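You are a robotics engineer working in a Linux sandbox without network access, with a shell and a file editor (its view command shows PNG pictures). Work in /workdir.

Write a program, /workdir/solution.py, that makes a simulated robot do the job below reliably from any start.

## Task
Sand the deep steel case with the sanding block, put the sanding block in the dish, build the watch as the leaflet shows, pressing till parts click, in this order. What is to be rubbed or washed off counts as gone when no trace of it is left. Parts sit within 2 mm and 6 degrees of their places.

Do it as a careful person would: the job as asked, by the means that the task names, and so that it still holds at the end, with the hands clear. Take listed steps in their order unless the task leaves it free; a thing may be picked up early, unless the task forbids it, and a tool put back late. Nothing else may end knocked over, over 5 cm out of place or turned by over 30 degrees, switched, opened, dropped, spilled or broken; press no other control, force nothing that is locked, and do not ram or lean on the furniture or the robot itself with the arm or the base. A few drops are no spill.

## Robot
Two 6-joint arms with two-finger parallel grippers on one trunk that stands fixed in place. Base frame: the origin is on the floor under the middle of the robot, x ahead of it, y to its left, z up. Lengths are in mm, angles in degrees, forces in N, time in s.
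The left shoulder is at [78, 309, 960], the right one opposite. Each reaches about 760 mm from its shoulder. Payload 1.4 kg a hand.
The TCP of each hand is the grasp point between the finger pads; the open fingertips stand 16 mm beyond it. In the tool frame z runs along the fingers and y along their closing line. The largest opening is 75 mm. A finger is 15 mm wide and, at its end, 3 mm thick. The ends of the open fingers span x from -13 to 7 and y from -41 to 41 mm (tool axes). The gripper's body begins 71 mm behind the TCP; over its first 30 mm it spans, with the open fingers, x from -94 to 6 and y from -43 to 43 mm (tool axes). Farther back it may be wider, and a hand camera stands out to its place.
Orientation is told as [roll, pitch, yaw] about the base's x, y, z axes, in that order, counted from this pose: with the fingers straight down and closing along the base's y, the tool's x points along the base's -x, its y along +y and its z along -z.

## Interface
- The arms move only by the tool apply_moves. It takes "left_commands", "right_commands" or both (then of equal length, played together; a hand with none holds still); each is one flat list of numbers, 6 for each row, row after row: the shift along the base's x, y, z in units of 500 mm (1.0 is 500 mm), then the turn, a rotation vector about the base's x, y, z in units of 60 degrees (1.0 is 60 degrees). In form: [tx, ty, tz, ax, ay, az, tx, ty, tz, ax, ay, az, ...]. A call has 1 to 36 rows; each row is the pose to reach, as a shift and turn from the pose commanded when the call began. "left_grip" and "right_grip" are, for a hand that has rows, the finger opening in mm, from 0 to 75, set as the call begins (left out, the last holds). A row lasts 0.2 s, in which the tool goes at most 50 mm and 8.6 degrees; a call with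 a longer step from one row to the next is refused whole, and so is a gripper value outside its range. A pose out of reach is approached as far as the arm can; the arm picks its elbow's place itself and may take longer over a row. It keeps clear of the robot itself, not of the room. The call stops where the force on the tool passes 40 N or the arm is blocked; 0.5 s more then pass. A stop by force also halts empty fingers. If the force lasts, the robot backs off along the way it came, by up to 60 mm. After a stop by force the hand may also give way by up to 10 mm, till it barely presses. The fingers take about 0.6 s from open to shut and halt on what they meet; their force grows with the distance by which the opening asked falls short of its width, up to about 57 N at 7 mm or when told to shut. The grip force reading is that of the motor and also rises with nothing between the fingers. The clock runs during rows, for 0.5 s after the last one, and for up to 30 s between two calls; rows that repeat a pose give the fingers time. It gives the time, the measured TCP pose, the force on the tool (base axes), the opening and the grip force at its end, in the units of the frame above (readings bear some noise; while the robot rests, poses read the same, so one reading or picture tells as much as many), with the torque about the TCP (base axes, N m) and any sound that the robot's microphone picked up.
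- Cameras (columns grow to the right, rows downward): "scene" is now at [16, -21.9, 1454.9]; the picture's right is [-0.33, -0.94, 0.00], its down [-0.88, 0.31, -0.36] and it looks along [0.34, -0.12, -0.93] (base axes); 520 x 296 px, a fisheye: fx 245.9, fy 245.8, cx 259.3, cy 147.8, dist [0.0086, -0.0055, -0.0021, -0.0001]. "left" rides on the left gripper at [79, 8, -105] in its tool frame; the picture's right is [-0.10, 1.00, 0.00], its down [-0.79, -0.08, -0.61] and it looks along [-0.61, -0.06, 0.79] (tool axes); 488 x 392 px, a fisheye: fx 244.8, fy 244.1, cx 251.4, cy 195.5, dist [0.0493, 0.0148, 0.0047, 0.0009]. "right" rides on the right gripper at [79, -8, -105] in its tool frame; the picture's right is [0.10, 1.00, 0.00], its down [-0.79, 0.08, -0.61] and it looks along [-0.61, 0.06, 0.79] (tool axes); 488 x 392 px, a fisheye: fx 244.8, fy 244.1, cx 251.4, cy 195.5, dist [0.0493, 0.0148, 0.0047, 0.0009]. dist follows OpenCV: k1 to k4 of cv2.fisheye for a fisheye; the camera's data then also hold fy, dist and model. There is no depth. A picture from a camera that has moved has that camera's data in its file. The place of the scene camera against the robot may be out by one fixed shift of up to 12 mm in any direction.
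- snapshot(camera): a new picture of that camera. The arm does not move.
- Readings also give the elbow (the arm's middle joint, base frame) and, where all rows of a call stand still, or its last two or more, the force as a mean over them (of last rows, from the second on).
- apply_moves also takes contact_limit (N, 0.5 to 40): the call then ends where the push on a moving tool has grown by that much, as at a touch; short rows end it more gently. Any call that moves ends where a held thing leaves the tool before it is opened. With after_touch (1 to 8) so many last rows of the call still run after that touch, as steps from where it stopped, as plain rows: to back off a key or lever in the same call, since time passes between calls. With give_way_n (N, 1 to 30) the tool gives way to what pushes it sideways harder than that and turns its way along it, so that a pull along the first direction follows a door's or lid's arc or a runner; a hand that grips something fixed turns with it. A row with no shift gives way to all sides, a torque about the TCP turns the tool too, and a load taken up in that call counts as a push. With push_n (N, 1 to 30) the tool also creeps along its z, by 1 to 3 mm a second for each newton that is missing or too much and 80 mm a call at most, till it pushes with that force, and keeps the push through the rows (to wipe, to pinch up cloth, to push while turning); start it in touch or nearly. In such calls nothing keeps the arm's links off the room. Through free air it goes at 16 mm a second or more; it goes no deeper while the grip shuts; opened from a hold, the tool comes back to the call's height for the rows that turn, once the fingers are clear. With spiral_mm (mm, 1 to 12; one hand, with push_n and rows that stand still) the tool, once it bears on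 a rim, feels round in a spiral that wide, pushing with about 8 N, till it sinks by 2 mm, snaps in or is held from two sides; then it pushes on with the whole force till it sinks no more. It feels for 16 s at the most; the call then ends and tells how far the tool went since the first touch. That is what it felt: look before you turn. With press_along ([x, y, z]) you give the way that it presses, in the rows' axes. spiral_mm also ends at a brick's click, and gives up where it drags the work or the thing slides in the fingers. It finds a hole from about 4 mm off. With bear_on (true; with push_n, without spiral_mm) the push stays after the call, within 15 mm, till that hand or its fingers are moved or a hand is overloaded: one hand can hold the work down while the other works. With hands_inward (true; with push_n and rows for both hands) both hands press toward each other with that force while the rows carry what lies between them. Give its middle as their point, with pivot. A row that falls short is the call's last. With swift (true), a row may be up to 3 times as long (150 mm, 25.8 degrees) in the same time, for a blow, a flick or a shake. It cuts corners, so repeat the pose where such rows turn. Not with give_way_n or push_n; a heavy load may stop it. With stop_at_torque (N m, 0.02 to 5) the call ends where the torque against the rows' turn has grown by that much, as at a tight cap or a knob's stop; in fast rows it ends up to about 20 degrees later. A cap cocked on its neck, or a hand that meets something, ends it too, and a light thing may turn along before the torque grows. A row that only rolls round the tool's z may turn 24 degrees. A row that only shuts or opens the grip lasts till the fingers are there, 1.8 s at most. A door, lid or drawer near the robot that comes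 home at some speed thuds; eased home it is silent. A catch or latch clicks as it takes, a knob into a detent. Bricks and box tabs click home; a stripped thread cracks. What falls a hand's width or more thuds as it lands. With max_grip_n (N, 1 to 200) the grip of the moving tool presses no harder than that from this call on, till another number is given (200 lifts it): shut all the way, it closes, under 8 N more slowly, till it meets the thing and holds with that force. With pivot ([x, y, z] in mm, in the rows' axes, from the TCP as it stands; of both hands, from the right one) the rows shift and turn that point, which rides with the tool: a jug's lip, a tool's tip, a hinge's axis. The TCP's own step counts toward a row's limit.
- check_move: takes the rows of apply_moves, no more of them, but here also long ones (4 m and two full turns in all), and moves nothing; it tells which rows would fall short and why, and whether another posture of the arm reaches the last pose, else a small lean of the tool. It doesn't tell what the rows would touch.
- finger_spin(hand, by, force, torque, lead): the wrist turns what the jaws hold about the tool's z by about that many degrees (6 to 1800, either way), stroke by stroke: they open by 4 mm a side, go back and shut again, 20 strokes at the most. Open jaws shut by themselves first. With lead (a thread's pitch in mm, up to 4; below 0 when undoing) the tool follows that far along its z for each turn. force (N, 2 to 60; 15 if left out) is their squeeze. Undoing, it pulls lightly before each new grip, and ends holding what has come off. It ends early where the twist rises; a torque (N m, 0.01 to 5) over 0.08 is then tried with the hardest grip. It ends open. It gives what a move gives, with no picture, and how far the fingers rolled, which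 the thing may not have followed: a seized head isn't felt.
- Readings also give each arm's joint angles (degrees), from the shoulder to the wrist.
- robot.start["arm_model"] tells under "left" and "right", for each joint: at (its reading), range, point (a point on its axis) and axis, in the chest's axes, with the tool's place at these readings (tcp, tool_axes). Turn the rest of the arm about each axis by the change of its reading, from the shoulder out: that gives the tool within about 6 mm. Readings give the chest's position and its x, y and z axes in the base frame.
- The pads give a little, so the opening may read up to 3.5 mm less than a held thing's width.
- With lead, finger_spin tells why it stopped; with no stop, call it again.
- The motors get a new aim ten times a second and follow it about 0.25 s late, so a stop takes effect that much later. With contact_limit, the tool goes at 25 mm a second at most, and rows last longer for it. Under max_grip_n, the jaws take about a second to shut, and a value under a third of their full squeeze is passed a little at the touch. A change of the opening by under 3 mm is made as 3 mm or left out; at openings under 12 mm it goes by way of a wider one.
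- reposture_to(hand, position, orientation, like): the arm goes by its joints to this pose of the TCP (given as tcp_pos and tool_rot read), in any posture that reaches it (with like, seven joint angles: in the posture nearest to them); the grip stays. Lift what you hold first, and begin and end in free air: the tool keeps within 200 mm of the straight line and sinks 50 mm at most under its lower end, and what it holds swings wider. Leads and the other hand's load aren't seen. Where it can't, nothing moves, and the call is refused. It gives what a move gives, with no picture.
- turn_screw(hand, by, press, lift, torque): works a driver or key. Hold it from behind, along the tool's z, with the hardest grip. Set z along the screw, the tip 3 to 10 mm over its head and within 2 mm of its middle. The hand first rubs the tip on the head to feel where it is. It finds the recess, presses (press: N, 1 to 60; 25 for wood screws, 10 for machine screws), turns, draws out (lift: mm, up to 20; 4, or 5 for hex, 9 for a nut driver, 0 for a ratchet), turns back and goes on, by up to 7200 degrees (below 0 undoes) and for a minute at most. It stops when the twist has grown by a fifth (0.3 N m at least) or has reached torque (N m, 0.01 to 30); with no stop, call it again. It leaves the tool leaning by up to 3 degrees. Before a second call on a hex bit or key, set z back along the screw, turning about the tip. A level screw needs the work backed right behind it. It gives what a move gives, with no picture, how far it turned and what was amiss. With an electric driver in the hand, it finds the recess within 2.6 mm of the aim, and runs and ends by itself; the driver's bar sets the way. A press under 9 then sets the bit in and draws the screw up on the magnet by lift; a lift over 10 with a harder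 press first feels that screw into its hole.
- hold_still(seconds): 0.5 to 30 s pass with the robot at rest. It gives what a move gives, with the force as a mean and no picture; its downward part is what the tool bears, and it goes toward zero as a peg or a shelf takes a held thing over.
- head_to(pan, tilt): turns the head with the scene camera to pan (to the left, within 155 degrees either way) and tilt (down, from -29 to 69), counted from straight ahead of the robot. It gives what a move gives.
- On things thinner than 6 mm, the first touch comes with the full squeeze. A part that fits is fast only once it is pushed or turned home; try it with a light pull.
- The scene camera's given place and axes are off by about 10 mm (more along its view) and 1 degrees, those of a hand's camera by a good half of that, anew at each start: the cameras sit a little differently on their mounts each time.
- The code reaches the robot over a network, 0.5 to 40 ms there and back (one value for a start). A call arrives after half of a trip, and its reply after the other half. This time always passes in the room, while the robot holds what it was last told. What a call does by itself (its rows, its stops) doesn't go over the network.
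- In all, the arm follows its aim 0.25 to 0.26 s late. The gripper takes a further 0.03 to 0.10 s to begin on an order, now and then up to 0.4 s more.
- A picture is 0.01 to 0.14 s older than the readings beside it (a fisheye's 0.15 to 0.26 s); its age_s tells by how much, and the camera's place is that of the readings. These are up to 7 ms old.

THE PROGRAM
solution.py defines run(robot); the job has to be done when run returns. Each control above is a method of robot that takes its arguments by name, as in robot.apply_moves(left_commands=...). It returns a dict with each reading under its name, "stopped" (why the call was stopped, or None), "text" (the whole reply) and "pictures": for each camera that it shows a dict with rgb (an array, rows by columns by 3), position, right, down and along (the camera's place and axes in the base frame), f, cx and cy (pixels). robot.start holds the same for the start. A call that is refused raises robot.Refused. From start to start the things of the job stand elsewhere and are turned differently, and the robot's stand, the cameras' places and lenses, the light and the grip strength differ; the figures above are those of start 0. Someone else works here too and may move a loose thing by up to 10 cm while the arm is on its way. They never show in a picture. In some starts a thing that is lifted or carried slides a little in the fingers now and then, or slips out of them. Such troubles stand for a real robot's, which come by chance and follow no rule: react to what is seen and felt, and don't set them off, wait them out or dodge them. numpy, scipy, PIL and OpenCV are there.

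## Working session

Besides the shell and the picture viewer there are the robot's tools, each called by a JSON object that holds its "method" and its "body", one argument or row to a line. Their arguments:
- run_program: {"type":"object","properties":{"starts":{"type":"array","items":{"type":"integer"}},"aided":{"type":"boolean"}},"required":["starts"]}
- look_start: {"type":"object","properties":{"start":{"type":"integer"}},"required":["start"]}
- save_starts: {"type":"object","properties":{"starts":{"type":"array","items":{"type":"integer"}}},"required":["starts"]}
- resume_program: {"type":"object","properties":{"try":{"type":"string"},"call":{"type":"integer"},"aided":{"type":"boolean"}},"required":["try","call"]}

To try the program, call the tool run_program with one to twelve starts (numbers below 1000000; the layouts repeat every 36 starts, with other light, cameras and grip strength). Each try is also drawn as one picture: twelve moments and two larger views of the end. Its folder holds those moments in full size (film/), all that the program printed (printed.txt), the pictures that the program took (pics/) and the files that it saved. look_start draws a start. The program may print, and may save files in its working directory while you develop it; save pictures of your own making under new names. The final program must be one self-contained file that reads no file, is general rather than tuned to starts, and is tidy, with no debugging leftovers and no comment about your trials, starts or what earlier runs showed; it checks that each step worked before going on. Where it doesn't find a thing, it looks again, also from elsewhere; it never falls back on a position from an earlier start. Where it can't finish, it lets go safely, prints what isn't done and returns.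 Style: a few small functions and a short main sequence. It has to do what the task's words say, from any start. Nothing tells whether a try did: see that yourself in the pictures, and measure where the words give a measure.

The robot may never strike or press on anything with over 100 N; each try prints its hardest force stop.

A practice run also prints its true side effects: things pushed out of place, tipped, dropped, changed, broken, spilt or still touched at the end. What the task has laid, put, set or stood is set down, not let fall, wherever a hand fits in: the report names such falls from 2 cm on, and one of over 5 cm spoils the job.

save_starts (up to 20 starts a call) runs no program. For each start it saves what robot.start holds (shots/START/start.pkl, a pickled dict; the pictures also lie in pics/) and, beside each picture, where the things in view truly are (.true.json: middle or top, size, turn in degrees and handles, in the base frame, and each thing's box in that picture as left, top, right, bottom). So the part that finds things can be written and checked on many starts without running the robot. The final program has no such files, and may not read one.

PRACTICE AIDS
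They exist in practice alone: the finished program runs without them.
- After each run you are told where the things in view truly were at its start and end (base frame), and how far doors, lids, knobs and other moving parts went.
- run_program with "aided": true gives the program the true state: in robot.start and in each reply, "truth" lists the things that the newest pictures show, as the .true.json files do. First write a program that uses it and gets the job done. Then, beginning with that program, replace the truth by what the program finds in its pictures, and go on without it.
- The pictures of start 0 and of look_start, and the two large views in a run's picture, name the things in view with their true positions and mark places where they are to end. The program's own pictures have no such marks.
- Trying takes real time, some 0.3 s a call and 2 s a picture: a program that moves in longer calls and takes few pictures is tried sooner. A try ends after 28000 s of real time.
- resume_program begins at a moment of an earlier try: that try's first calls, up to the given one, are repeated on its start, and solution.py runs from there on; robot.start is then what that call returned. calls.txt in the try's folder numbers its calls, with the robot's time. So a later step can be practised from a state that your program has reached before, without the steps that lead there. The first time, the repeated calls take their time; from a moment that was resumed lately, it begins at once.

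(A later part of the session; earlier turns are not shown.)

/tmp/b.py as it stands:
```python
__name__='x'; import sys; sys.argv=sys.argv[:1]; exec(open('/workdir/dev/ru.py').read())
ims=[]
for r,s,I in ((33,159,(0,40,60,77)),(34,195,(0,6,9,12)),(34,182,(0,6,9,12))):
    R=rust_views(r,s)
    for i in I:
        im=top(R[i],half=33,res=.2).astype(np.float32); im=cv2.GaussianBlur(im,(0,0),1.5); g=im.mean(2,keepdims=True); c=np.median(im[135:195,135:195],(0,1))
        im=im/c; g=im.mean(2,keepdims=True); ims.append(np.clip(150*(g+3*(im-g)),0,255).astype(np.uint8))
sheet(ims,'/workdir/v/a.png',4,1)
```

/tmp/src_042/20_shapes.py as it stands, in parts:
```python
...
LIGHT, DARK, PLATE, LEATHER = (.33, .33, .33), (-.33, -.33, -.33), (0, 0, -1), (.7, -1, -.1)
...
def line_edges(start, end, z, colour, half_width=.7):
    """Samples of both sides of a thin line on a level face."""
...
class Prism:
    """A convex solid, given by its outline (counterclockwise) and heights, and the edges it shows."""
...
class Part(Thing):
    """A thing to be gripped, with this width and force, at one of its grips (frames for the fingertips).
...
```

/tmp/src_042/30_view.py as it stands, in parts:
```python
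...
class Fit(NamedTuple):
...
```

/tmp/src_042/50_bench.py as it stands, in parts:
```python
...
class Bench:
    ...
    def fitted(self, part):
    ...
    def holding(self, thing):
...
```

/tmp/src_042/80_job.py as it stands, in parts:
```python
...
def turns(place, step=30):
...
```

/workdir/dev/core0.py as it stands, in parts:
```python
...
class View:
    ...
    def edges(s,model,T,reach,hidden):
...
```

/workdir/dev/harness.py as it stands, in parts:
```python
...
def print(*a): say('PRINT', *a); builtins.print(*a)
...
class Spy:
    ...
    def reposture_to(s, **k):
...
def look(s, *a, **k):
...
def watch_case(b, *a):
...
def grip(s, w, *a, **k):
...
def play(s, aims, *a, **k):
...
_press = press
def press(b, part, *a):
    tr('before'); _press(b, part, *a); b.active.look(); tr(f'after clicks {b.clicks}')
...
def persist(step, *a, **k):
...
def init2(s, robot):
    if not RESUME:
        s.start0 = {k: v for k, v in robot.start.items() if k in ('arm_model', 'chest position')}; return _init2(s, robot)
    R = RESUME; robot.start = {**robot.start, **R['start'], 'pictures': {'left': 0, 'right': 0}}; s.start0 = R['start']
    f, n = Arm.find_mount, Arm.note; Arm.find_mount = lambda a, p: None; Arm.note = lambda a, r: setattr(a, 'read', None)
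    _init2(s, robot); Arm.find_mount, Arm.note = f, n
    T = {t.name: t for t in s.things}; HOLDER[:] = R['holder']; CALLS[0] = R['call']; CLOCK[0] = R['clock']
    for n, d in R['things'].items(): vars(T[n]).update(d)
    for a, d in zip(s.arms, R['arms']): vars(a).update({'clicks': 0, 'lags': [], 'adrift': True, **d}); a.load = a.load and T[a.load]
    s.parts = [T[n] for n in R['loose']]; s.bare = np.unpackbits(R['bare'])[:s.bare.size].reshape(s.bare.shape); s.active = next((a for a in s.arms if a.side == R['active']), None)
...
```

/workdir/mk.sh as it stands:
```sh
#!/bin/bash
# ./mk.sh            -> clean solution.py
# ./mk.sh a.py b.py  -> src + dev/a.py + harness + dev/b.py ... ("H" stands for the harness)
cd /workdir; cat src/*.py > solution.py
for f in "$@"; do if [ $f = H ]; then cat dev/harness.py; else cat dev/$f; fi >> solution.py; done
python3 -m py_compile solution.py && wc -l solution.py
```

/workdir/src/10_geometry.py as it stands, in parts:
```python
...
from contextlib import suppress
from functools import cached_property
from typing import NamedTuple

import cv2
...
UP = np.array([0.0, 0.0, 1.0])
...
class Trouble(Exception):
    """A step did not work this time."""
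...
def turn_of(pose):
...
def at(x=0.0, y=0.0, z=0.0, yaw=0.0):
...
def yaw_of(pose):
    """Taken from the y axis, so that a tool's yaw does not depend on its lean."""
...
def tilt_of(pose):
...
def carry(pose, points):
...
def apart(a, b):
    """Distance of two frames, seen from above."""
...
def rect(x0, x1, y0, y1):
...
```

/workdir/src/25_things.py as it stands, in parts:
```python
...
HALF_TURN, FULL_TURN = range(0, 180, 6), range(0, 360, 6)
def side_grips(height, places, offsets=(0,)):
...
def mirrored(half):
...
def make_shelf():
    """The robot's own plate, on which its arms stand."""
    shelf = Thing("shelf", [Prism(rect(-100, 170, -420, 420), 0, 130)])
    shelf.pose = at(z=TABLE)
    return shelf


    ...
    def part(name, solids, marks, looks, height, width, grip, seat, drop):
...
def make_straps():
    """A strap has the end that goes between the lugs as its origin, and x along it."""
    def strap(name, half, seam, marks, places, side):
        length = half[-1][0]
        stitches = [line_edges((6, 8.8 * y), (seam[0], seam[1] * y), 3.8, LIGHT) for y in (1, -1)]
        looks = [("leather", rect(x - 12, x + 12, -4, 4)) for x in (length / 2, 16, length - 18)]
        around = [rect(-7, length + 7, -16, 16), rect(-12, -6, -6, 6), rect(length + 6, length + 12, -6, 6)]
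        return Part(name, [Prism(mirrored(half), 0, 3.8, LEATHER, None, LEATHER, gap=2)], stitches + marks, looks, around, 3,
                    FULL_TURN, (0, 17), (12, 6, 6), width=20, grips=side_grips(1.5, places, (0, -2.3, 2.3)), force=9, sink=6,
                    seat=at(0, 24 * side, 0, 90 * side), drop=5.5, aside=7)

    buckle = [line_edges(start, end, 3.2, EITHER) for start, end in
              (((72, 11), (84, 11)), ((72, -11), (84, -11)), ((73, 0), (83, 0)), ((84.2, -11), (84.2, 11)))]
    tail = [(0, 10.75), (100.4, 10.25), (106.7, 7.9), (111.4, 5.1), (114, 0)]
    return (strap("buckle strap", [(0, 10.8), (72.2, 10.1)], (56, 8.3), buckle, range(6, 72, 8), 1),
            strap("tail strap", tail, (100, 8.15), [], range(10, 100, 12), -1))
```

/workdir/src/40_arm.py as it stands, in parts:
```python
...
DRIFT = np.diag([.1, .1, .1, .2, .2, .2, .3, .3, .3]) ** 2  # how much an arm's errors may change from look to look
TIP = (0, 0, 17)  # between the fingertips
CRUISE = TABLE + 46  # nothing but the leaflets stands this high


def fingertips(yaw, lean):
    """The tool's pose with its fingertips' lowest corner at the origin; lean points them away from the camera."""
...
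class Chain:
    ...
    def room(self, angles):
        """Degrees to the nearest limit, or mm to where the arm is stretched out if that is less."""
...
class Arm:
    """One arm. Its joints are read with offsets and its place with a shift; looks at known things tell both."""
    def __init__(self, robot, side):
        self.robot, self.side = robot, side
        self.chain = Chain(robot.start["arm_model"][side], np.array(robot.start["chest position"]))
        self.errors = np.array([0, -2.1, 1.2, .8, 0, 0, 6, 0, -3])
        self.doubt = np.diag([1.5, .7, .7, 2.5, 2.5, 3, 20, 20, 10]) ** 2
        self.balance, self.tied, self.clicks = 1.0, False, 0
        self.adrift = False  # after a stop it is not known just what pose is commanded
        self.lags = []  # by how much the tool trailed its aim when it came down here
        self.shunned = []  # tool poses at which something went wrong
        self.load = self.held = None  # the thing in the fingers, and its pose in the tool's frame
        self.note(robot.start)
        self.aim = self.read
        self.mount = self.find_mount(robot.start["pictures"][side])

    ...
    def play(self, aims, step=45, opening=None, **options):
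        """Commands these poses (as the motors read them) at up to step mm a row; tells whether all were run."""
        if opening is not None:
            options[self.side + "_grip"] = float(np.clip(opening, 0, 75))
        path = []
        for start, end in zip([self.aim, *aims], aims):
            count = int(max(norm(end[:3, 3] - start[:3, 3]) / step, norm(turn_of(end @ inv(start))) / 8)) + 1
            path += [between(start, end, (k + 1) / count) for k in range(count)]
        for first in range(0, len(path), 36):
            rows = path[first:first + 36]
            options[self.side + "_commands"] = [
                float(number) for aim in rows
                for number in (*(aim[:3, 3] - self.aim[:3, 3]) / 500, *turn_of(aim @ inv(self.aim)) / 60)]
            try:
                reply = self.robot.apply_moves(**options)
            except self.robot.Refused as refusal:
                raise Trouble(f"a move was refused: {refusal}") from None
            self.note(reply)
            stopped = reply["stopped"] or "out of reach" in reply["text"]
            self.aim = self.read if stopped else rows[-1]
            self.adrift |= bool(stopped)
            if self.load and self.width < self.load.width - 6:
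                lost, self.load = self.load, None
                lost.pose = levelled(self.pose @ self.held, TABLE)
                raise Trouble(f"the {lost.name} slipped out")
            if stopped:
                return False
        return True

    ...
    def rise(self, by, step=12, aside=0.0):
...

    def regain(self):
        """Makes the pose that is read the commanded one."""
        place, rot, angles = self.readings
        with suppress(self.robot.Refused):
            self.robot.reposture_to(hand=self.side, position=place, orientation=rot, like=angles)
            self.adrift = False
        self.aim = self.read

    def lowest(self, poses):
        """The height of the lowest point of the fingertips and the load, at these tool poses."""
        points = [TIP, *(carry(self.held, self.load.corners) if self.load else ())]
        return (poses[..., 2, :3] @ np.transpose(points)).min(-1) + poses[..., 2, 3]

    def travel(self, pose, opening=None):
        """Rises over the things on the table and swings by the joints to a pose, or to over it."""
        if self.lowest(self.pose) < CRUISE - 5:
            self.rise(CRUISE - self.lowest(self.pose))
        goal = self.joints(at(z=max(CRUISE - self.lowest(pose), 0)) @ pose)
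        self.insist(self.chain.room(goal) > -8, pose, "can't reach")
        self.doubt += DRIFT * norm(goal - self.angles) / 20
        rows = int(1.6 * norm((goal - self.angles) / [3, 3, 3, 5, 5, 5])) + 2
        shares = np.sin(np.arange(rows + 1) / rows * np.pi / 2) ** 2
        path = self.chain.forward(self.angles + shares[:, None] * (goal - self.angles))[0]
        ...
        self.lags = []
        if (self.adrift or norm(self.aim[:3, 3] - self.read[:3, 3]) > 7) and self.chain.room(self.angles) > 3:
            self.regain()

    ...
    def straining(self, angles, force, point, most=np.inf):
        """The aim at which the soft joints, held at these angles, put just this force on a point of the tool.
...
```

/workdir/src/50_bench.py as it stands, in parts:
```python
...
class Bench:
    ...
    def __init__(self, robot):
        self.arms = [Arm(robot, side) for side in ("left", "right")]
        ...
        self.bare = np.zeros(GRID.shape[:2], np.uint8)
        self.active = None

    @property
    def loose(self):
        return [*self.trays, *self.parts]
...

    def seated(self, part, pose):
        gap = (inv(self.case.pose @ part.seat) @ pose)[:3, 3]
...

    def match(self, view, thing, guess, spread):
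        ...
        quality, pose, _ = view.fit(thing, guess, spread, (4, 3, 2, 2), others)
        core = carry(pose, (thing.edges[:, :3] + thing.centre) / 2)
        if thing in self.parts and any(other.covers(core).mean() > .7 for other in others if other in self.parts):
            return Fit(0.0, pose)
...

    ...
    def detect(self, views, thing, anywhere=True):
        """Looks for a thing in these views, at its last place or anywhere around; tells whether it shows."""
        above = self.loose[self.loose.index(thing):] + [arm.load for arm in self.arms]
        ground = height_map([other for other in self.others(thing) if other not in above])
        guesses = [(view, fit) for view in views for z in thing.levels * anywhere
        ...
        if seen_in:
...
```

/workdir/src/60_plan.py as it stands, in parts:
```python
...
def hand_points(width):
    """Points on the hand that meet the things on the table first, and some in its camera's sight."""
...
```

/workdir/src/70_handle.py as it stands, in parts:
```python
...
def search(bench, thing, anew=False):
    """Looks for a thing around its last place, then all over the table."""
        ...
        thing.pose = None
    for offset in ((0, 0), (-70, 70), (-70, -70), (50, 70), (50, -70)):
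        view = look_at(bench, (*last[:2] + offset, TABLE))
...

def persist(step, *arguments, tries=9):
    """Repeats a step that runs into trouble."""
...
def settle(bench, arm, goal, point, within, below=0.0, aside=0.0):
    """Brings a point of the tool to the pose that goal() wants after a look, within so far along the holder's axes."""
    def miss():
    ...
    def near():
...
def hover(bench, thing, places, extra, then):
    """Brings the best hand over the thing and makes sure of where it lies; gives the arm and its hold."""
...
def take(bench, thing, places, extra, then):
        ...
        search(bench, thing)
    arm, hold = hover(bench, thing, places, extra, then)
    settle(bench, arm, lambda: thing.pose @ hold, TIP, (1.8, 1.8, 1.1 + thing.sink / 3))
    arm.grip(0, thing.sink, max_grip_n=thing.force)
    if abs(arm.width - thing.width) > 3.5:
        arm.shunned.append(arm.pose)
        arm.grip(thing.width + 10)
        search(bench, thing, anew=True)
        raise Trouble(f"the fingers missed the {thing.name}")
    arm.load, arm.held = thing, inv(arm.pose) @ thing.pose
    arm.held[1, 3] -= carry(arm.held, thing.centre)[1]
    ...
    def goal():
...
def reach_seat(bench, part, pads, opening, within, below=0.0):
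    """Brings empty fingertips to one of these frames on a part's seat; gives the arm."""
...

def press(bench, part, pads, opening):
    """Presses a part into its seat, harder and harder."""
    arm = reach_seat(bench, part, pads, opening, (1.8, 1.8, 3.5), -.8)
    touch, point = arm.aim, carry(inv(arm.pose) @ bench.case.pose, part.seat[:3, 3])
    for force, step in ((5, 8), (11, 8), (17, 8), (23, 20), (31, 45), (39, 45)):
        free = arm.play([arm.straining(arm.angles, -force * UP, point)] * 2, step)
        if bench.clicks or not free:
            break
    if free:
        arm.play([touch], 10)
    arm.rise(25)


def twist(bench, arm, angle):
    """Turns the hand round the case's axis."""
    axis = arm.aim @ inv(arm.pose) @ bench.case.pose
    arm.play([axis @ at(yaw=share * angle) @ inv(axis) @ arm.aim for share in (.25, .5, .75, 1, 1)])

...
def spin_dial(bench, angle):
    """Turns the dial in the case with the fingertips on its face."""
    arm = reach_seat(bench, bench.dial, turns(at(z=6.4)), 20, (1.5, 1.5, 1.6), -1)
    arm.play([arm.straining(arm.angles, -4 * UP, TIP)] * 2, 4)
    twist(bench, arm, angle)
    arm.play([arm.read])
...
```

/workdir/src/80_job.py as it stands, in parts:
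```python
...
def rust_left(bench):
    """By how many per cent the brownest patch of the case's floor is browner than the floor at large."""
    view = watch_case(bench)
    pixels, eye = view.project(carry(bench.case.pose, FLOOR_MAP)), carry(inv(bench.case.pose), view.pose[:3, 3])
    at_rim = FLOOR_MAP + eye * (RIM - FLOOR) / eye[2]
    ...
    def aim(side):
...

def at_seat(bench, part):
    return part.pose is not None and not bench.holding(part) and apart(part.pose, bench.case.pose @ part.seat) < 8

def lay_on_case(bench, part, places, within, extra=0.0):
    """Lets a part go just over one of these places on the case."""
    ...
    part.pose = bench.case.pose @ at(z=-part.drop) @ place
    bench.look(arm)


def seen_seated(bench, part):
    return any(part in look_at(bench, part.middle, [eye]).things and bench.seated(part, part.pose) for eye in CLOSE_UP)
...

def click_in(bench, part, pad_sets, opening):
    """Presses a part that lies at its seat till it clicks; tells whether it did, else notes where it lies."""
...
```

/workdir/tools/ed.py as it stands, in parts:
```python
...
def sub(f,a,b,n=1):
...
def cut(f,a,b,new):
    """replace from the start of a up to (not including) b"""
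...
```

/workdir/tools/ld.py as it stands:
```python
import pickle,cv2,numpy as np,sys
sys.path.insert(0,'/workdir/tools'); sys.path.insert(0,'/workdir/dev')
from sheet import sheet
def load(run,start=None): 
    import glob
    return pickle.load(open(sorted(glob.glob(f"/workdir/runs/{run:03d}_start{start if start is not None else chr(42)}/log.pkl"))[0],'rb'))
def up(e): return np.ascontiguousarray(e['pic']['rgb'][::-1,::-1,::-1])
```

View /workdir/v/a.png

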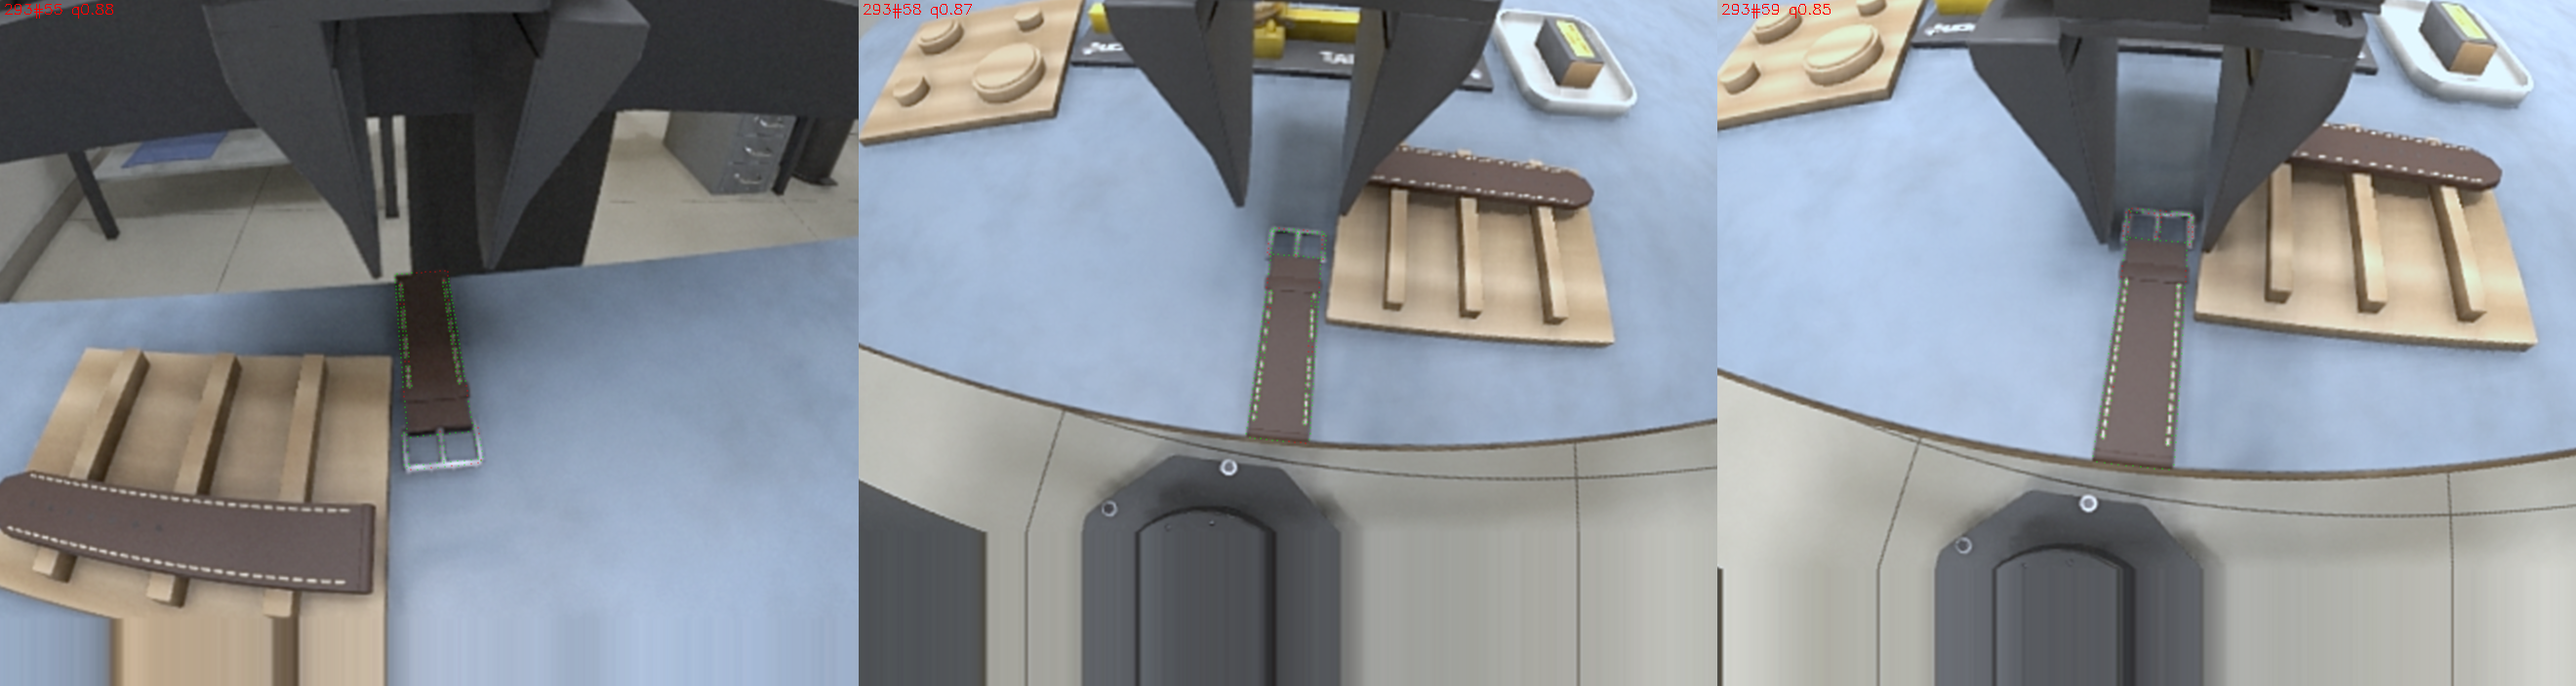

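```bash
cd /workdir; cp -r src /tmp/src_053; cat tools/ed.py; cat > /tmp/e1.py <<'E'
exec(open('tools/ed.py').read())
# regain at every travel
sub('40','''        self.adrift = False  # after a stop it is not known just what pose is commanded
''','')
sub('40','''            self.adrift |= bool(stopped)
''','')
cut('40','    def regain(self):','    def lowest(','''    def regain(self):
        """Makes the pose that is read the commanded one, which gets out of step at stops and near the limits."""
        place, rot, angles = self.readings
        with suppress(self.robot.Refused):
            self.robot.reposture_to(hand=self.side, position=place, orientation=rot, like=angles)
            self.aim = self.read

''')
sub('40','''        if (self.adrift or norm(self.aim[:3, 3] - self.read[:3, 3]) > 7) and self.chain.room(self.angles) > 3:''','''        if self.chain.room(self.angles) > 3:''')
sub('40','''        path = []
        for start, end in zip([self.aim, *aims], aims):
            count = int(max(norm(end[:3, 3] - start[:3, 3]) / step, norm(turn_of(end @ inv(start))) / 8)) + 1
''','''        path, swing = [], 24 if options.get("swift") else 8
        for start, end in zip([self.aim, *aims], aims):
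            count = int(max(norm(end[:3, 3] - start[:3, 3]) / step, norm(turn_of(end @ inv(start))) / swing)) + 1
''')
# press
cut('70','def press(','def twist(','''def press(bench, part, pads, opening):
    """Presses a part into its seat, harder and harder; an arm keeps up the hardest push for a moment only."""
    arm = reach_seat(bench, part, pads, opening, (1.8, 1.8, 3.5), -.8)
    seat = bench.case.pose @ part.seat
    touch, point = arm.aim, carry(inv(arm.pose), seat[:3, 3])
    for force, step, most in ((5, 8, 60), (11, 8, 60), (18, 12, 60), (26, 20, 60), (38, 135, np.inf)):
        free = arm.play([arm.straining(arm.angles, -force * UP, point, most)] * 2, step, swift=step > 50)
        if force == 5 and carry(inv(seat) @ arm.pose, TIP_CORNERS)[:, 2].min() < 1:  # the fingers have met nothing
            part.pose = None
        if bench.clicks or not free or part.pose is None:
            break
    if free:
        arm.play([touch], 15)
    arm.rise(25)


''')
sub('40','''TIP = (0, 0, 17)  # between the fingertips
''','''TIP = (0, 0, 17)  # between the fingertips
TIP_CORNERS = (6.5, 0, 17), (-5.5, 0, 17)
''')
# glass
sub('50','''        core = carry(pose, (thing.edges[:, :3] + thing.centre) / 2)
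''','''        if thing is self.glass and (apart(pose, self.case.pose) < 35 or tilt_of(pose) > 12):  # other edges pass for it
            return Fit(0.0, pose)
        core = carry(pose, (thing.edges[:, :3] + thing.centre) / 2)
''')
sub('50','''        above = self.loose[self.loose.index(thing):] + [arm.load for arm in self.arms]
''','''        if thing is self.glass and self.at_seat(thing):  # there it can only be felt
            return False
        above = self.loose[self.loose.index(thing):] + [arm.load for arm in self.arms]
''')
sub('50','''    def seated(self, part, pose):''','''    def at_seat(self, part):
        return part.pose is not None and not self.holding(part) and apart(part.pose, self.case.pose @ part.seat) < 8

    def seated(self, part, pose):''')
cut('80','def at_seat(bench, part):','def lay_on_case(','')
import re
s=open('src/80_job.py').read(); open('src/80_job.py','w').write(s.replace('at_seat(bench, part)','bench.at_seat(part)'))
# searching and taking
sub('10','from functools import cached_property\n','from functools import cached_property\nfrom itertools import cycle, islice\n')
sub('50','''        self.active = None

    @property
    def loose''','''        self.glances = cycle(((0, 0), (-70, 70), (50, -70), (-70, -70), (50, 70)))  # each search looks from elsewhere
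        self.active = None

    @property
    def loose''')
sub('70','for offset in ((0, 0), (-70, 70), (-70, -70), (50, 70), (50, -70)):','for offset in islice(bench.glances, 5):')
sub('70','''            bench.look(arm)
            if near():
                return
''','''            view = bench.look(arm)
            if near():
                return view
''')
sub('70','''"""Brings a point of the tool to the pose that goal() wants after a look, within so far along the holder's axes."""''',
'''"""Brings a point of the tool to where goal() wants it, within so far along the holder's axes; gives the last view."""''')
sub('70','''    arm, hold = hover(bench, thing, places, extra, then)
    settle(bench, arm, lambda: thing.pose @ hold, TIP, (1.8, 1.8, 1.1 + thing.sink / 3))
    arm.grip(0, thing.sink, max_grip_n=thing.force)
''','''    try:
        arm, hold = hover(bench, thing, places, extra, then)
    except Trouble:
        search(bench, thing, anew=True)
        raise
    view = settle(bench, arm, lambda: thing.pose @ hold, TIP, (1.8, 1.8, 1.1 + thing.sink / 3))
    if thing in view.things or thing not in bench.straps:  # a strap that a finger has tipped up would be flipped over
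        arm.grip(0, thing.sink, max_grip_n=thing.force)
''')
sub('70','def persist(step, *arguments, tries=9):','def persist(step, *arguments, tries=12):')
sub('25','rect(-100, 170, -420, 420)','rect(-100, 176, -420, 420)')
cut('25','    def strap(name, half','    buckle = [line_edges','''    def strap(name, half, seam, marks, width, grips, side):
        length = half[-1][0]
        stitches = [line_edges((6, 8.8 * y), (seam[0], seam[1] * y), 3.8, LIGHT) for y in (1, -1)]
        looks = [("leather", rect(x - 12, x + 12, -4, 4)) for x in (length / 2, 16, length - 18)]
        around = [rect(-7, length + 7, -16, 16), rect(-12, -6, -6, 6), rect(length + 6, length + 12, -6, 6)]
        return Part(name, [Prism(mirrored(half), 0, 3.8, LEATHER, None, LEATHER, gap=2)], stitches + marks, looks, around,
                    3, FULL_TURN, (0, 17), (12, 6, 6), width=width, grips=grips, force=9, sink=6,
                    seat=at(0, 24 * side, 0, 90 * side), drop=5.5, aside=7)

''')
cut('25','    return (strap("buckle strap"',None,'''    offsets = 0, -2.3, 2.3  # to get a finger in beside a neighbour; the buckle's end is too wide for that
    return (strap("buckle strap", [(0, 10.8), (72.2, 10.1)], (56, 8.3), buckle, 21.5,
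                  side_grips(1.5, range(6, 50, 8), offsets) + side_grips(1.5, (54, 62, 70)), 1),
            strap("tail strap", tail, (100, 8.15), [], 20, side_grips(1.5, range(10, 100, 12), offsets), -1))
''')
# dial
cut('80','''    watch_case(bench)
    askew = yaw_of(inv(bench.case.pose) @ dial.pose)''','def click_in(','''    for allowed in (3.5, 4, 4.5, 5, 5.5, 5.5, 6):
        watch_case(bench)
        askew = yaw_of(inv(bench.case.pose) @ dial.pose)
        if abs(askew) < allowed:
            return bench.fitted(dial)
        spin_dial(bench, -askew)
    raise Trouble("the dial is askew")


''')
sub('70','''    arm = reach_seat(bench, bench.dial, turns(at(z=6.4)), 20, (1.5, 1.5, 1.6), -1)
    arm.play([arm.straining(arm.angles, -4 * UP, TIP)] * 2, 4)
''','''    arm = reach_seat(bench, bench.dial, turns(at(z=6.4)), 24, (1.5, 1.5, 1.6), -1)
    for force in (6, 6, 6, 3):  # the wrist gives a little each time, till both fingers bear
        arm.play([arm.straining(arm.angles, -force * UP, TIP)] * 2, 6)
''')
E
python3 /tmp/e1.py && sed -i "s/'adrift': True, //" dev/harness.py && ./mk.sh && cat dev/o6.py | head -40 && time python3 dev/o6.py 0 1 | tail -40
```

```text
import glob as _g
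def _file(f,a):
    if '/' in f: return f
    F=[p for p in sorted(_g.glob('/workdir/src/*.py')) if a in open(p).read()]
    G=[p for p in F if p.split('/')[-1].startswith(f)]
    return (G or F or ['/dev/null'])[0]
def sub(f,a,b,n=1):
    f=_file(f,a); s=open(f).read()
    if s.count(a)<1 or (n and s.count(a)!=n): print('FAILED sub',f,repr(a[:70]),s.count(a)); return
    open(f,'w').write(s.replace(a,b))
def cut(f,a,b,new):
    """replace from the start of a up to (not including) b"""
    f=_file(f,a); s=open(f).read()
    if s.count(a)!=1 or (b and b not in s[s.index(a)+1:]): print('FAILED cut',f,repr(a[:70]),s.count(a)); return
    i=s.index(a); j=s.index(b,i+1) if b else len(s); open(f,'w').write(s[:i]+new+s[j:])
1661 solution.py
import sys; A=sys.argv[1:]; sys.argv=sys.argv[:1]
exec(open('/workdir/dev/o4.py').read())
from multiprocessing import Pool
def one(n):
    b,T=true_bench(n); C=b.case.pose; out=[]
    for p in b.round_parts:
        if p.pose is None: out.append('?'); continue
        if p is b.dial: pl=C@at(z=p.drop)@p.seat[None]
        else: pl=C@at(z=p.drop)@turns(p.seat)
        out.append(p.name.split()[-1][:4]+' '+tell(b,p,pl).replace(' x0','').replace(' x-0','').replace(' x1','').replace(' x-1',''))
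    rolls=np.array([0,7,-7,14,-14])
    for s in b.straps:
        if s.pose is not None: out.append(f'{s.name[:4]} '+tell(b,s,C@at(z=s.drop)@s.seat@np.array([frame(turn([r,0,0])) for r in rolls]),abs(rolls)/2))
    return f'{n} {np.round(C[:2,3]).astype(int)} '+' | '.join(out)
import os
for n in range(int(A[0]),36,int(A[1])): print(one(n),flush=True)
0 [ 570 -100] ring r l35 x-3 c5 e42/66 | dial r l25 c2 e44/36 | glas r l30 x-4 c3 e47/73 | beze r l20 x-4 c1 e48/46 | buck r l20 x26 c1 e103/44 | tail r l14 x54 c0 e100/42
1 [ 420 -100] ring r l8 c0 e75/91 | dial r l2 c0 e87/82 | glas r l8 x-3 c0 e88/93 | beze r l8 x-3 c0 e105/93 | buck r l8 x41 c0 e147/79 | tail r l8 x55 c0 e136/103
2 [520   0] ring l l20 x4 c1 e109/47 | dial l l20 x4 c1 e104/47 | glas l l20 x4 c1 e123/46 | beze l l20 x3 c1 e109/51 | buck l l2 x47 c0 e74/57 | tail r l8 x55 c0 e107/47
3 [570  50] ring l l20 x-4 c1 e51/36 | dial l l20 x3 c1 e47/36 | ? | beze l l25 c2 e99/54 | buck r l14 c0 RELAY | tail r l20 x66 c1 e92/40
4 [ 520 -100] ring r l25 x-3 c2 e49/85 | dial r l8 x3 c0 e40/47 | glas r l20 c1 e49/58 | beze r l8 x2 c0 e63/48 | buck r l-6 x48 c0 e122/56 | tail r l8 x55 c0 e108/68
5 [420 -50] ring l l8 x3 c0 e105/48 | dial l l8 x3 c0 e90/48 | glas l l8 x3 c0 e118/48 | beze l l8 x3 c0 e103/48 | buck l l2 x69 c8 e89/74 | tail r l8 x55 c0 e129/97
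6 [420 100] ring l l8 x3 c0 e116/91 | dial l l8 x3 c0 e126/90 | glas l l8 x3 c0 e128/91 | beze l l8 x3 c0 e138/91 | buck NONE | tail l l8 x61 c0 e69/74
7 [ 520 -100] ring r l8 x2 c0 e60/49 | dial r l8 x3 c0 e82/47 | glas r l8 x2 c0 e78/48 | beze r l8 x2 c0 e96/48 | buck r l14 x34 c0 e131/44 | tail r l8 x55 c0 e105/68
8 [470 -50] ring l l20 x4 c1 e113/51 | dial l l20 x3 c1 e102/58 | glas l l20 x4 c1 e128/51 | beze r l14 x-3 c0 e45/65 | buck l l8 x35 c0 e56/51 | tail r l8 x55 c0 e127/81
9 [470  50] ring l l8 x3 c0 e116/61 | dial l l8 x3 c0 e108/61 | glas l l8 x3 c0 e130/61 | beze l l8 x3 c0 e123/61 | buck l l14 x34 c1 e37/62 | tail r l8 x55 c0 e101/58
10 [470 -50] ring l l20 x-2 c1 e116/51 | dial l l20 x3 c1 e105/58 | glas l l20 x3 c1 e135/53 | beze r l8 x-3 c0 e42/66 | buck l l8 x35 c1 e61/50 | tail r l8 x55 c0 e109/81
11 [520 -50] ring l l25 c2 e88/47 | dial l l25 x4 c2 e53/47 | glas l l25 c2 e106/47 | beze l l25 c2 e100/46 | buck r l14 x34 c0 e120/46 | tail r l8 x67 c0 e114/62
12 [470   0] ring l l8 x3 c0 e84/47 | dial l l8 x3 c0 e79/47 | glas l l8 x3 c0 e103/47 | beze l l8 x-3 c0 e101/47 | buck l l8 x35 c0 e49/67 | tail r l8 x55 c0 e116/72
13 [470 -50] ring l l20 x4 c1 e109/51 | dial l l20 x4 c1 e103/51 | glas l l20 x4 c1 e123/51 | beze l l20 x4 c1 e113/50 | buck r l8 x33 c0 e111/44 | tail r l8 x55 c0 e122/81
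14 [470   0] ring l l8 x3 c0 e117/47 | dial l l8 x3 c0 e109/47 | glas l l8 x3 c0 e131/47 | beze l l8 x-2 c0 e124/47 | buck l l8 x43 c1 e41/69 | tail r l8 x55 c0 e121/72
15 [470  50] ring l l8 x3 c0 e89/61 | dial l l8 x3 c0 e84/61 | glas l l8 x3 c0 e107/61 | beze l l8 x3 c0 e104/61 | buck l l2 x47 c0 e83/86 | tail r l8 x55 c0 e119/58
16 [470 -50] ring l l20 x4 c1 e92/55 | dial l l20 x3 c1 e76/57 | glas l l20 x3 c1 e99/57 | beze l l20 x4 c1 e92/50 | buck r l14 x58 c0 e143/46 | tail r l8 x55 c0 e112/81
17 [570   0] ring l l25 c2 e93/35 | dial l l25 x4 c2 e69/35 | glas l l25 x-2 c2 e94/35 | beze l l30 c3 e89/53 | buck l l14 x34 c3 e32/38 | tail r l-6 x68 c1 e84/36
18 [470 -50] ring r l14 x-4 c0 e44/68 | dial r l8 c0 e71/62 | glas r l8 c0 e41/66 | beze r l8 c0 e79/62 | buck r l8 c0 RELAY | tail r l8 x55 c0 e123/81
19 [570 -50] ring l l8 c0 RELAY | dial l l8 c0 RELAY | glas l l2 c0 RELAY | beze r l25 x-4 c3 e39/54 | buck r l14 x18 c0 e52/40 | tail r l2 x71 c0 e96/39
20 [470  50] ring l l8 x3 c0 e112/63 | dial l l8 x3 c0 e121/61 | glas l l8 x3 c0 e125/63 | beze l l8 x3 c0 e135/62 | buck r l25 x18 c1 e103/42 | tail r l8 x55 c0 e117/58
21 [470   0] ring l l8 x3 c0 e119/47 | dial l l8 x3 c0 e107/47 | glas l l8 x3 c0 e131/47 | beze l l8 x-2 c0 e121/47 | buck r l14 x18 c0 e116/40 | tail r l8 x55 c0 e94/72
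22 [570  50] ring l l20 x-4 c1 e81/36 | dial l l20 x3 c1 e80/36 | glas l l25 c2 e121/54 | beze l l25 x-2 c2 e112/49 | buck l l8 x43 c2 e42/47 | tail r l20 x66 c1 e75/40
23 [470   0] ring l l8 x3 c0 e81/47 | dial l l8 x3 c0 e80/47 | glas l l8 x3 c0 e100/47 | beze l l8 x-3 c0 e102/47 | buck r l14 c0 RELAY | tail r l8 x55 c0 e108/72
24 [470 100] ring l l8 x3 c0 e112/74 | dial l l8 x3 c0 e120/73 | glas l l8 x3 c0 e125/74 | beze l l8 x3 c0 e134/73 | buck l l-6 x44 c4 e30/93 | tail l l8 x61 c0 e83/53
25 [520   0] ring l l20 x-4 c1 e106/49 | dial l l20 x4 c1 e110/47 | glas l l20 x-4 c1 e121/48 | beze l l20 x-4 c1 e120/48 | buck l l2 x47 c0 e71/57 | tail r l8 x55 c0 e106/47
26 [470  50] ring l l8 x3 c0 e112/61 | dial l l8 x3 c0 e108/61 | glas l l8 x3 c0 e127/61 | beze l l8 x3 c0 e124/61 | buck l l2 x37 c0 e87/73 | tail r l8 x55 c0 e116/58
27 [570  50] ring l l20 x-4 c1 e91/36 | dial l l20 x3 c1 e88/36 | glas l l25 c2 e126/54 | beze l l25 c2 e125/53 | buck l l8 x25 c0 e43/46 | tail r l20 x66 c1 e98/40
28 [520 -50] ring l l25 c2 e111/47 | dial l l25 x3 c2 e82/47 | glas l l25 c2 e120/47 | beze r l14 x-2 c1 e40/49 | buck l l20 x42 c1 e46/45 | tail r l8 x55 c0 e113/60
29 [470  50] ring l l8 x3 c0 e97/61 | dial l l2 c0 e79/66 | glas l l8 x3 c0 e114/61 | beze l l8 x3 c0 e108/61 | buck r l20 x26 c1 e106/44 | tail r l8 x55 c0 e118/58
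30 [520 -50] ring l l25 c2 e118/47 | dial r l14 c1 e39/45 | glas r l20 x-3 c1 e42/54 | beze r l14 c0 e56/47 | buck l l20 x42 c1 e76/45 | tail r l8 x55 c0 e102/60
31 [420 100] ring l l8 x3 c0 e125/90 | dial l l8 x3 c0 e123/90 | glas l l8 x3 c0 e139/90 | beze l l8 x3 c0 e138/90 | buck l l-6 x68 c0 e111/110 | tail l l8 x61 c0 e88/74
32 [ 420 -100] ring l l20 c1 e113/53 | dial r l8 x3 c0 e44/90 | glas r l8 x3 c0 e53/89 | beze r l8 x3 c0 e72/89 | buck r l25 x42 c1 e131/95 | tail r l8 x55 c0 e137/103
33 [420  50] ring l l8 x3 c0 e125/80 | dial l l8 x3 c0 e118/80 | glas l l8 x3 c0 e138/80 | beze l l8 x3 c0 e132/80 | buck l l2 x55 c0 e42/103 | tail r l8 x55 c0 e129/77
34 [470 -50] ring l l20 x4 c1 e108/55 | dial r l8 x3 c0 e41/61 | glas l l20 x4 c1 e126/51 | beze r l2 c0 e50/55 | buck r l8 c0 RELAY | tail r l8 x55 c0 e121/81
35 [520 100] ring l l8 x3 c0 e52/49 | dial l l8 x3 c0 e61/48 | glas l l8 x3 c0 e79/49 | beze l l8 x3 c0 e87/47 | buck l l8 x35 c0 e75/65 | tail r l14 x66 c0 e108/45
real	1m10.402s
user	1m9.861s
sys	0m0.596s
```

```bash
cd /workdir; cat dev/o4.py | head -40; python3 dev/pv.py 52 294 "buckle strap" 2.4 130 3 52 53 54 >/dev/null
```

```text
# offline planner test on the true layouts: which holds / relays the planner picks
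__name__='x'; exec(open('/workdir/dev/prof.py').read()); from lay import layout
def true_bench(n):
    T=layout(n); f=Arm.find_mount; Arm.find_mount=lambda a,p:None
    b=Bench(type('R',(),{'start':_START0})); Arm.find_mount=f
    for t in b.things[1:]:
        t.pose=true_pose(t.name,T)
    for t in b.trays: 
        if t.pose is not None: t.pose=levelled(t.pose,TABLE)
    b.bare[:]=(GRID[...,0]>170)&(GRID[...,0]<b.holder.pose[0,3]+70)&(abs(GRID[...,1])<400)&(cv2.dilate(height_map(b.others(None)),np.ones((3,3)))==0)
    for t in b.straps:
        if t.pose is not None: t.pose=resting(t,t.pose,height_map([o for o in b.others(t) if o not in b.straps]))
    return b,T
def tell(b,thing,places,extra=0.,then=()):
    try:
        arm,hold,goal=route(b,thing,places,extra,then); tool=thing.pose@hold; lean=-np.degrees(np.arcsin(hold[2,0]))
        c=pose_costs(arm,tool[None],thing.width+9,b.heights(thing))[0]
        if not isinstance(goal,int): return f'{arm.side[0]} l{lean:.0f} c{c:.0f} RELAY'
        return f'{arm.side[0]} l{lean:.0f} x{carry(hold,TIP)[0]:.0f} c{c:.0f} e{arm.joints(tool)[2]:.0f}/{arm.joints(places[goal]@hold)[2]:.0f}'
    except Trouble as t: return 'NONE'
if len(sys.argv)>1:
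  for n in (range(36) if sys.argv[1]=='all' else map(int,sys.argv[1:])):
    b,T=true_bench(n); C=b.case.pose; rolls=np.array([0,7,-7,14,-14]); out=[]
    miss=[t.name for t in b.things if t.pose is None]
    if b.block.pose is not None:
        F=C@at(x=10)@ON_RIM; later=[*F]+([] if b.dish.pose is None else [b.dish.pose@IN_DISH]); rad=lambda q:(ON_RIM[q,:,:2,0]@polar(1,QUARTERS[q]))**2
        out.append('blk '+tell(b,b.block,F[0],rad(0),later))
        try:
            arm,hold,_=route(b,b.block,F[0],rad(0),later); H=b.heights(b.block)
            cs=[pose_costs(arm,L@hold,33,H)+(rad(q) if q<4 else 0) for q,L in enumerate(later)]
            out[-1]+=' '+' '.join(f'{c.min():.0f}@{c.argmin()*30%180}' for c in cs)
        except Trouble: pass
    for s in b.straps:
        if s.pose is not None: out.append(f'{s.name[:4]} t{tilt_of(s.pose):.0f}/{T[s.name]["tilt"]} '+tell(b,s,C@at(z=s.drop)@s.seat@np.array([frame(turn([r,0,0])) for r in rolls]),abs(rolls)/2))
    print(n,np.round(C[:2,3]).astype(int),' | '.join(out),miss or '')
```

View /workdir/v/a.png

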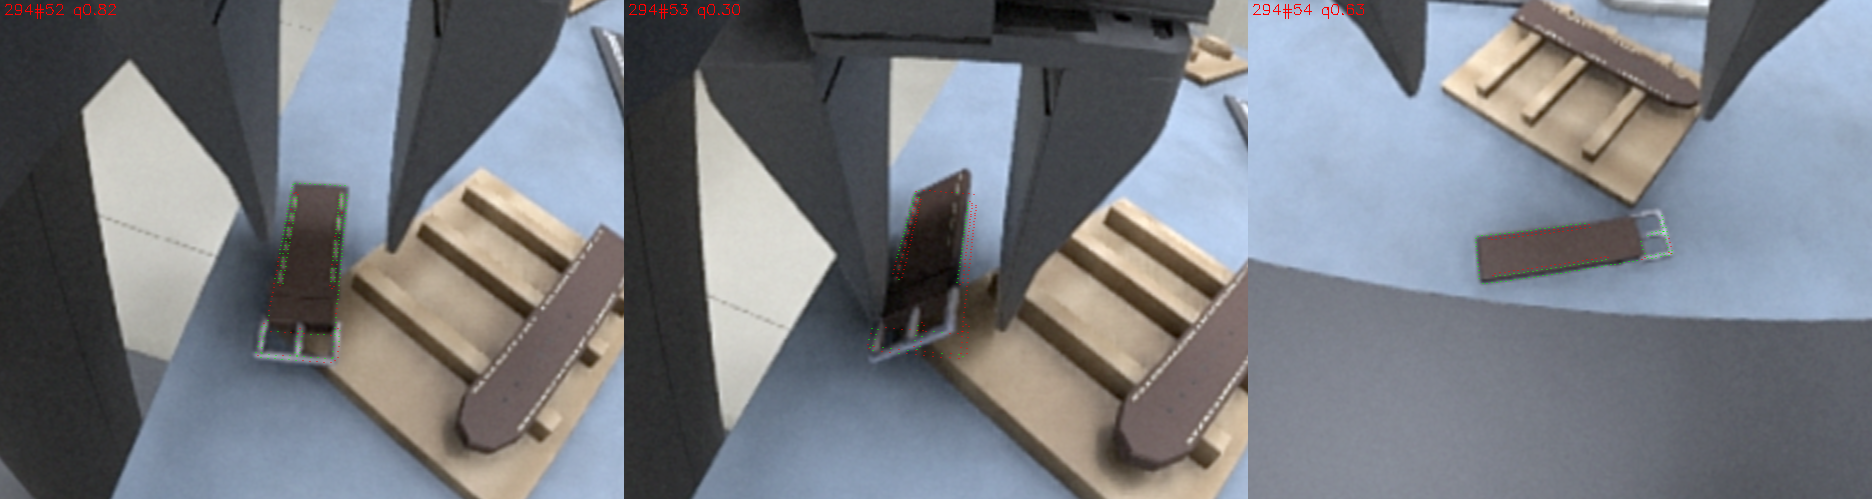

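```bash
cd /workdir; cat > dev/x_body.py <<'E'
import re, pickle
def run(robot):
    out = []
    for side, y in (('right', -80), ('left', -40)):
        arm = Arm(robot, side)
        for yaw in range(0, 360, 30):
            for lean in (-6, 8, 20):
                for z in (742, 765, 790):
                    xs = np.arange(320, 176, -4.0)
                    rows = [at(x, y, z) @ fingertips(yaw, lean) for x in xs]
                    cmd = [float(n) for aim in rows for n in (*(aim[:3, 3] - arm.aim[:3, 3]) / 500, *turn_of(aim @ inv(arm.aim)) / 60)]
                    try: t = robot.check_move(**{side + '_commands': cmd})['text']
                    except robot.Refused as e: t = 'REFUSED ' + str(e)
                    out.append((side, y, yaw, lean, z, t))
    pickle.dump(out, open('body.pkl', 'wb')); print(out[4][-1][:900])
E
./mk.sh x_body.py
```

```text
1676 solution.py
```

{"method": "run_program", "body": {
  "starts": [294],
  "aided": true
}}

```text
start 294: the program ran to its end; ended at 3 s after 216 calls; force stops 0; side effects: none; picture: runs/054_start294/film.png
truly, at the start (base frame, mm): sanding block middle [354.0, 69.0, 751.0], turned 73.0 degrees; deep steel case middle [422.0, 100.0, 768.0], turned -90.0 degrees; dish top [430.0, -125.0, 744.0], turned -90.0 degrees; movement ring middle [400.0, 319.0, 759.0], turned -122.0 degrees; dial movement middle [363.0, 260.0, 760.0], turned 168.0 degrees; domed watch glass middle [353.0, 349.0, 759.0], turned -122.0 degrees; fluted bezel middle [316.0, 289.0, 760.0], turned -122.0 degrees; buckle strap middle [237.0, -81.0, 748.0], turned 96.0 degrees; tail strap middle [322.0, -91.0, 759.0], turned -122.0 degrees; watch parts board middle [358.0, 304.0, 749.0], turned -122.0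 degrees; strap rest middle [303.0, -81.0, 748.0], turned -122.0 degrees; dish middle [430.0, -125.0, 747.0], turned -90.0 degrees; watch leaflet middle [629.0, 94.0, 873.0], turned -80.0 degrees; red tin middle [340.0, -345.0, 752.0], turned -80.0 degrees; strap carton middle [460.0, -350.0, 749.0], turned -6.0 degrees
truly, at the end (base frame, mm): sanding block middle [354.0, 69.0, 751.0], turned 73.0 degrees; deep steel case middle [422.0, 100.0, 768.0], turned -90.0 degrees; dish top [430.0, -125.0, 744.0], turned -90.0 degrees; movement ring middle [400.0, 319.0, 759.0], turned -122.0 degrees; dial movement middle [363.0, 260.0, 760.0], turned 168.0 degrees; domed watch glass middle [353.0, 349.0, 759.0], turned -122.0 degrees; fluted bezel middle [316.0, 289.0, 760.0], turned -122.0 degrees; buckle strap middle [237.0, -81.0, 748.0], turned 96.0 degrees; tail strap middle [322.0, -91.0, 759.0], turned -122.0 degrees; watch parts board middle [358.0, 304.0, 749.0], turned -122.0 degrees; strap rest middle [303.0, -81.0, 748.0], turned -122.0 degrees; dish middle [430.0, -125.0, 747.0], turned -90.0 degrees; watch leaflet middle [629.0, 94.0, 873.0], turned -80.0 degrees; red tin middle [340.0, -345.0, 752.0], turned -80.0 degrees; strap carton middle [460.0, -350.0, 749.0], turned -6.0 degrees
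every row is in reach
```

```bash
cd /workdir; cat > dev/k2.py <<'E'
exec(open('/workdir/tools/new.py').read())
import pickle,re
O=pickle.load(open('runs/054_start294/body.pkl','rb'))
for o in O[:3]+O[27:29]: print(o[:5],o[5][:330])
E
python3 dev/k2.py
```

```text
('right', -80, 0, -6, 742) every row is in reach
('right', -80, 0, -6, 765) every row is in reach
('right', -80, 0, -6, 790) every row is in reach
('right', -80, 90, -6, 742) right hand would fall short: row 25, 26, 27, 28, 29, 30, 31, 32, 33, 34, 35, 36 (row 25: the arm would meet the robot's body; short by 3.0 mm and 0.0 degrees; no clear posture reaches the last pose from here)
('right', -80, 90, -6, 765) right hand would fall short: row 25, 26, 27, 28, 29, 30, 31, 32, 33, 34, 35, 36 (row 25: the arm would meet the robot's body; short by 3.0 mm and 0.0 degrees; no clear posture reaches the last pose from here)
```

```bash
cd /workdir; cat > dev/k2.py <<'E'
exec(open('/workdir/tools/new.py').read())
import pickle,re
O=pickle.load(open('runs/054_start294/body.pkl','rb')); xs=np.arange(320,176,-4.0); D={}
for side,y,yaw,lean,z,t in O:
    m=re.search(r"row (\d+): (.{25}).*?short by ([\d.]+) mm",t)
    D[side,yaw,lean,z]=None if not m else (xs[int(m[1])-1]+float(m[3]),'body' in t and 'meet' in m[2])
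P=hand_points(30)
for side in ('right','left'):
  for yaw in range(0,360,30):
    row=[]
    for lean in (-6,8,20):
        model=176-carry(fingertips(yaw,lean),P)[:,0].min()
        row.append(' '.join('  - ' if D[side,yaw,lean,z] is None else f'{D[side,yaw,lean,z][0]:3.0f}{" " if D[side,yaw,lean,z][1] else "r"}' for z in (742,765,790))+f' m{model:.0f}')
    print(side[0],f'{yaw:3d}',' | '.join(row))
E
python3 dev/k2.py
```

```text
r   0   -    -    -  m267 | 271    -    -  m292 | 304  296  191  m316
r  30 196  196  195  m269 | 257  207  205  m291 | 285  277  218  m311
r  60 218  218  217  m246 | 225  225  223  m258 | 234  233  231  m270
r  90 227  227  227  m238 | 227  227  225  m238 | 227  227  226  m238
r 120 267  267  267  m267 | 260  260  242  m258 | 251  245  228  m248
r 150 282  282  280  m289 | 269  269  243  m273 | 252  245  221  m256
r 180 336r 334r 333r m280 | 342r 340r 338r m262 | 446r 434r 421r m242
r 210 423r 413r 401r m289 | 427r 416r 405r m273 | 428r 418r 406r m256
r 240 389r 382r 375r m267 | 396r 388r 380r m258 | 402r 394r 385r m248
r 270 328r 327r 327r m238 | 343r 340r 338r m238 | 358r 354r 350r m238
r 300 217  217  216  m246 | 233  224  222  m258 | 251  243  230  m270
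r 330 195  195  195  m269 | 262  207  205  m291 | 293  282  217  m311
l   0 445r 462r 462r m267 | 450r 473r 473r m292 | 465r 460r 454r m316
l  30 426r 418r 440r m269 | 441r 462r 463r m291 | 467r 462r 467r m311
l  60 408r 400r 407r m246 | 434r 447r 455r m258 | 466r 477r 476r m270
l  90 386r 385r 387r m238 | 426r 424r 446r m238 | 478r 482r 479r m238
l 120 436r 432r 428r m267 | 443r 439r 441r m258 | 479r 482r 479r m248
l 150 477r 471r 466r m289 | 481r 475r 470r m273 | 485r 479r 474r m256
l 180 506r 500r 494r m280 | 508r 502r 496r m262 | 509r 503r 497r m242
l 210 545r 538r 530r m289 | 518r 514r 508r m273 | 479r 484r 481r m256
l 240 538r 532r 524r m267 | 512r 508r 504r m258 | 453r 465r 468r m248
l 270 528r 521r 515r m238 | 505r 502r 498r m238 | 455r 450r 452r m238
l 300 510r 506r 501r m246 | 494r 494r 491r m258 | 459r 455r 448r m270
l 330 486r 487r 484r m269 | 479r 485r 482r m291 | 462r 458r 452r m311
```

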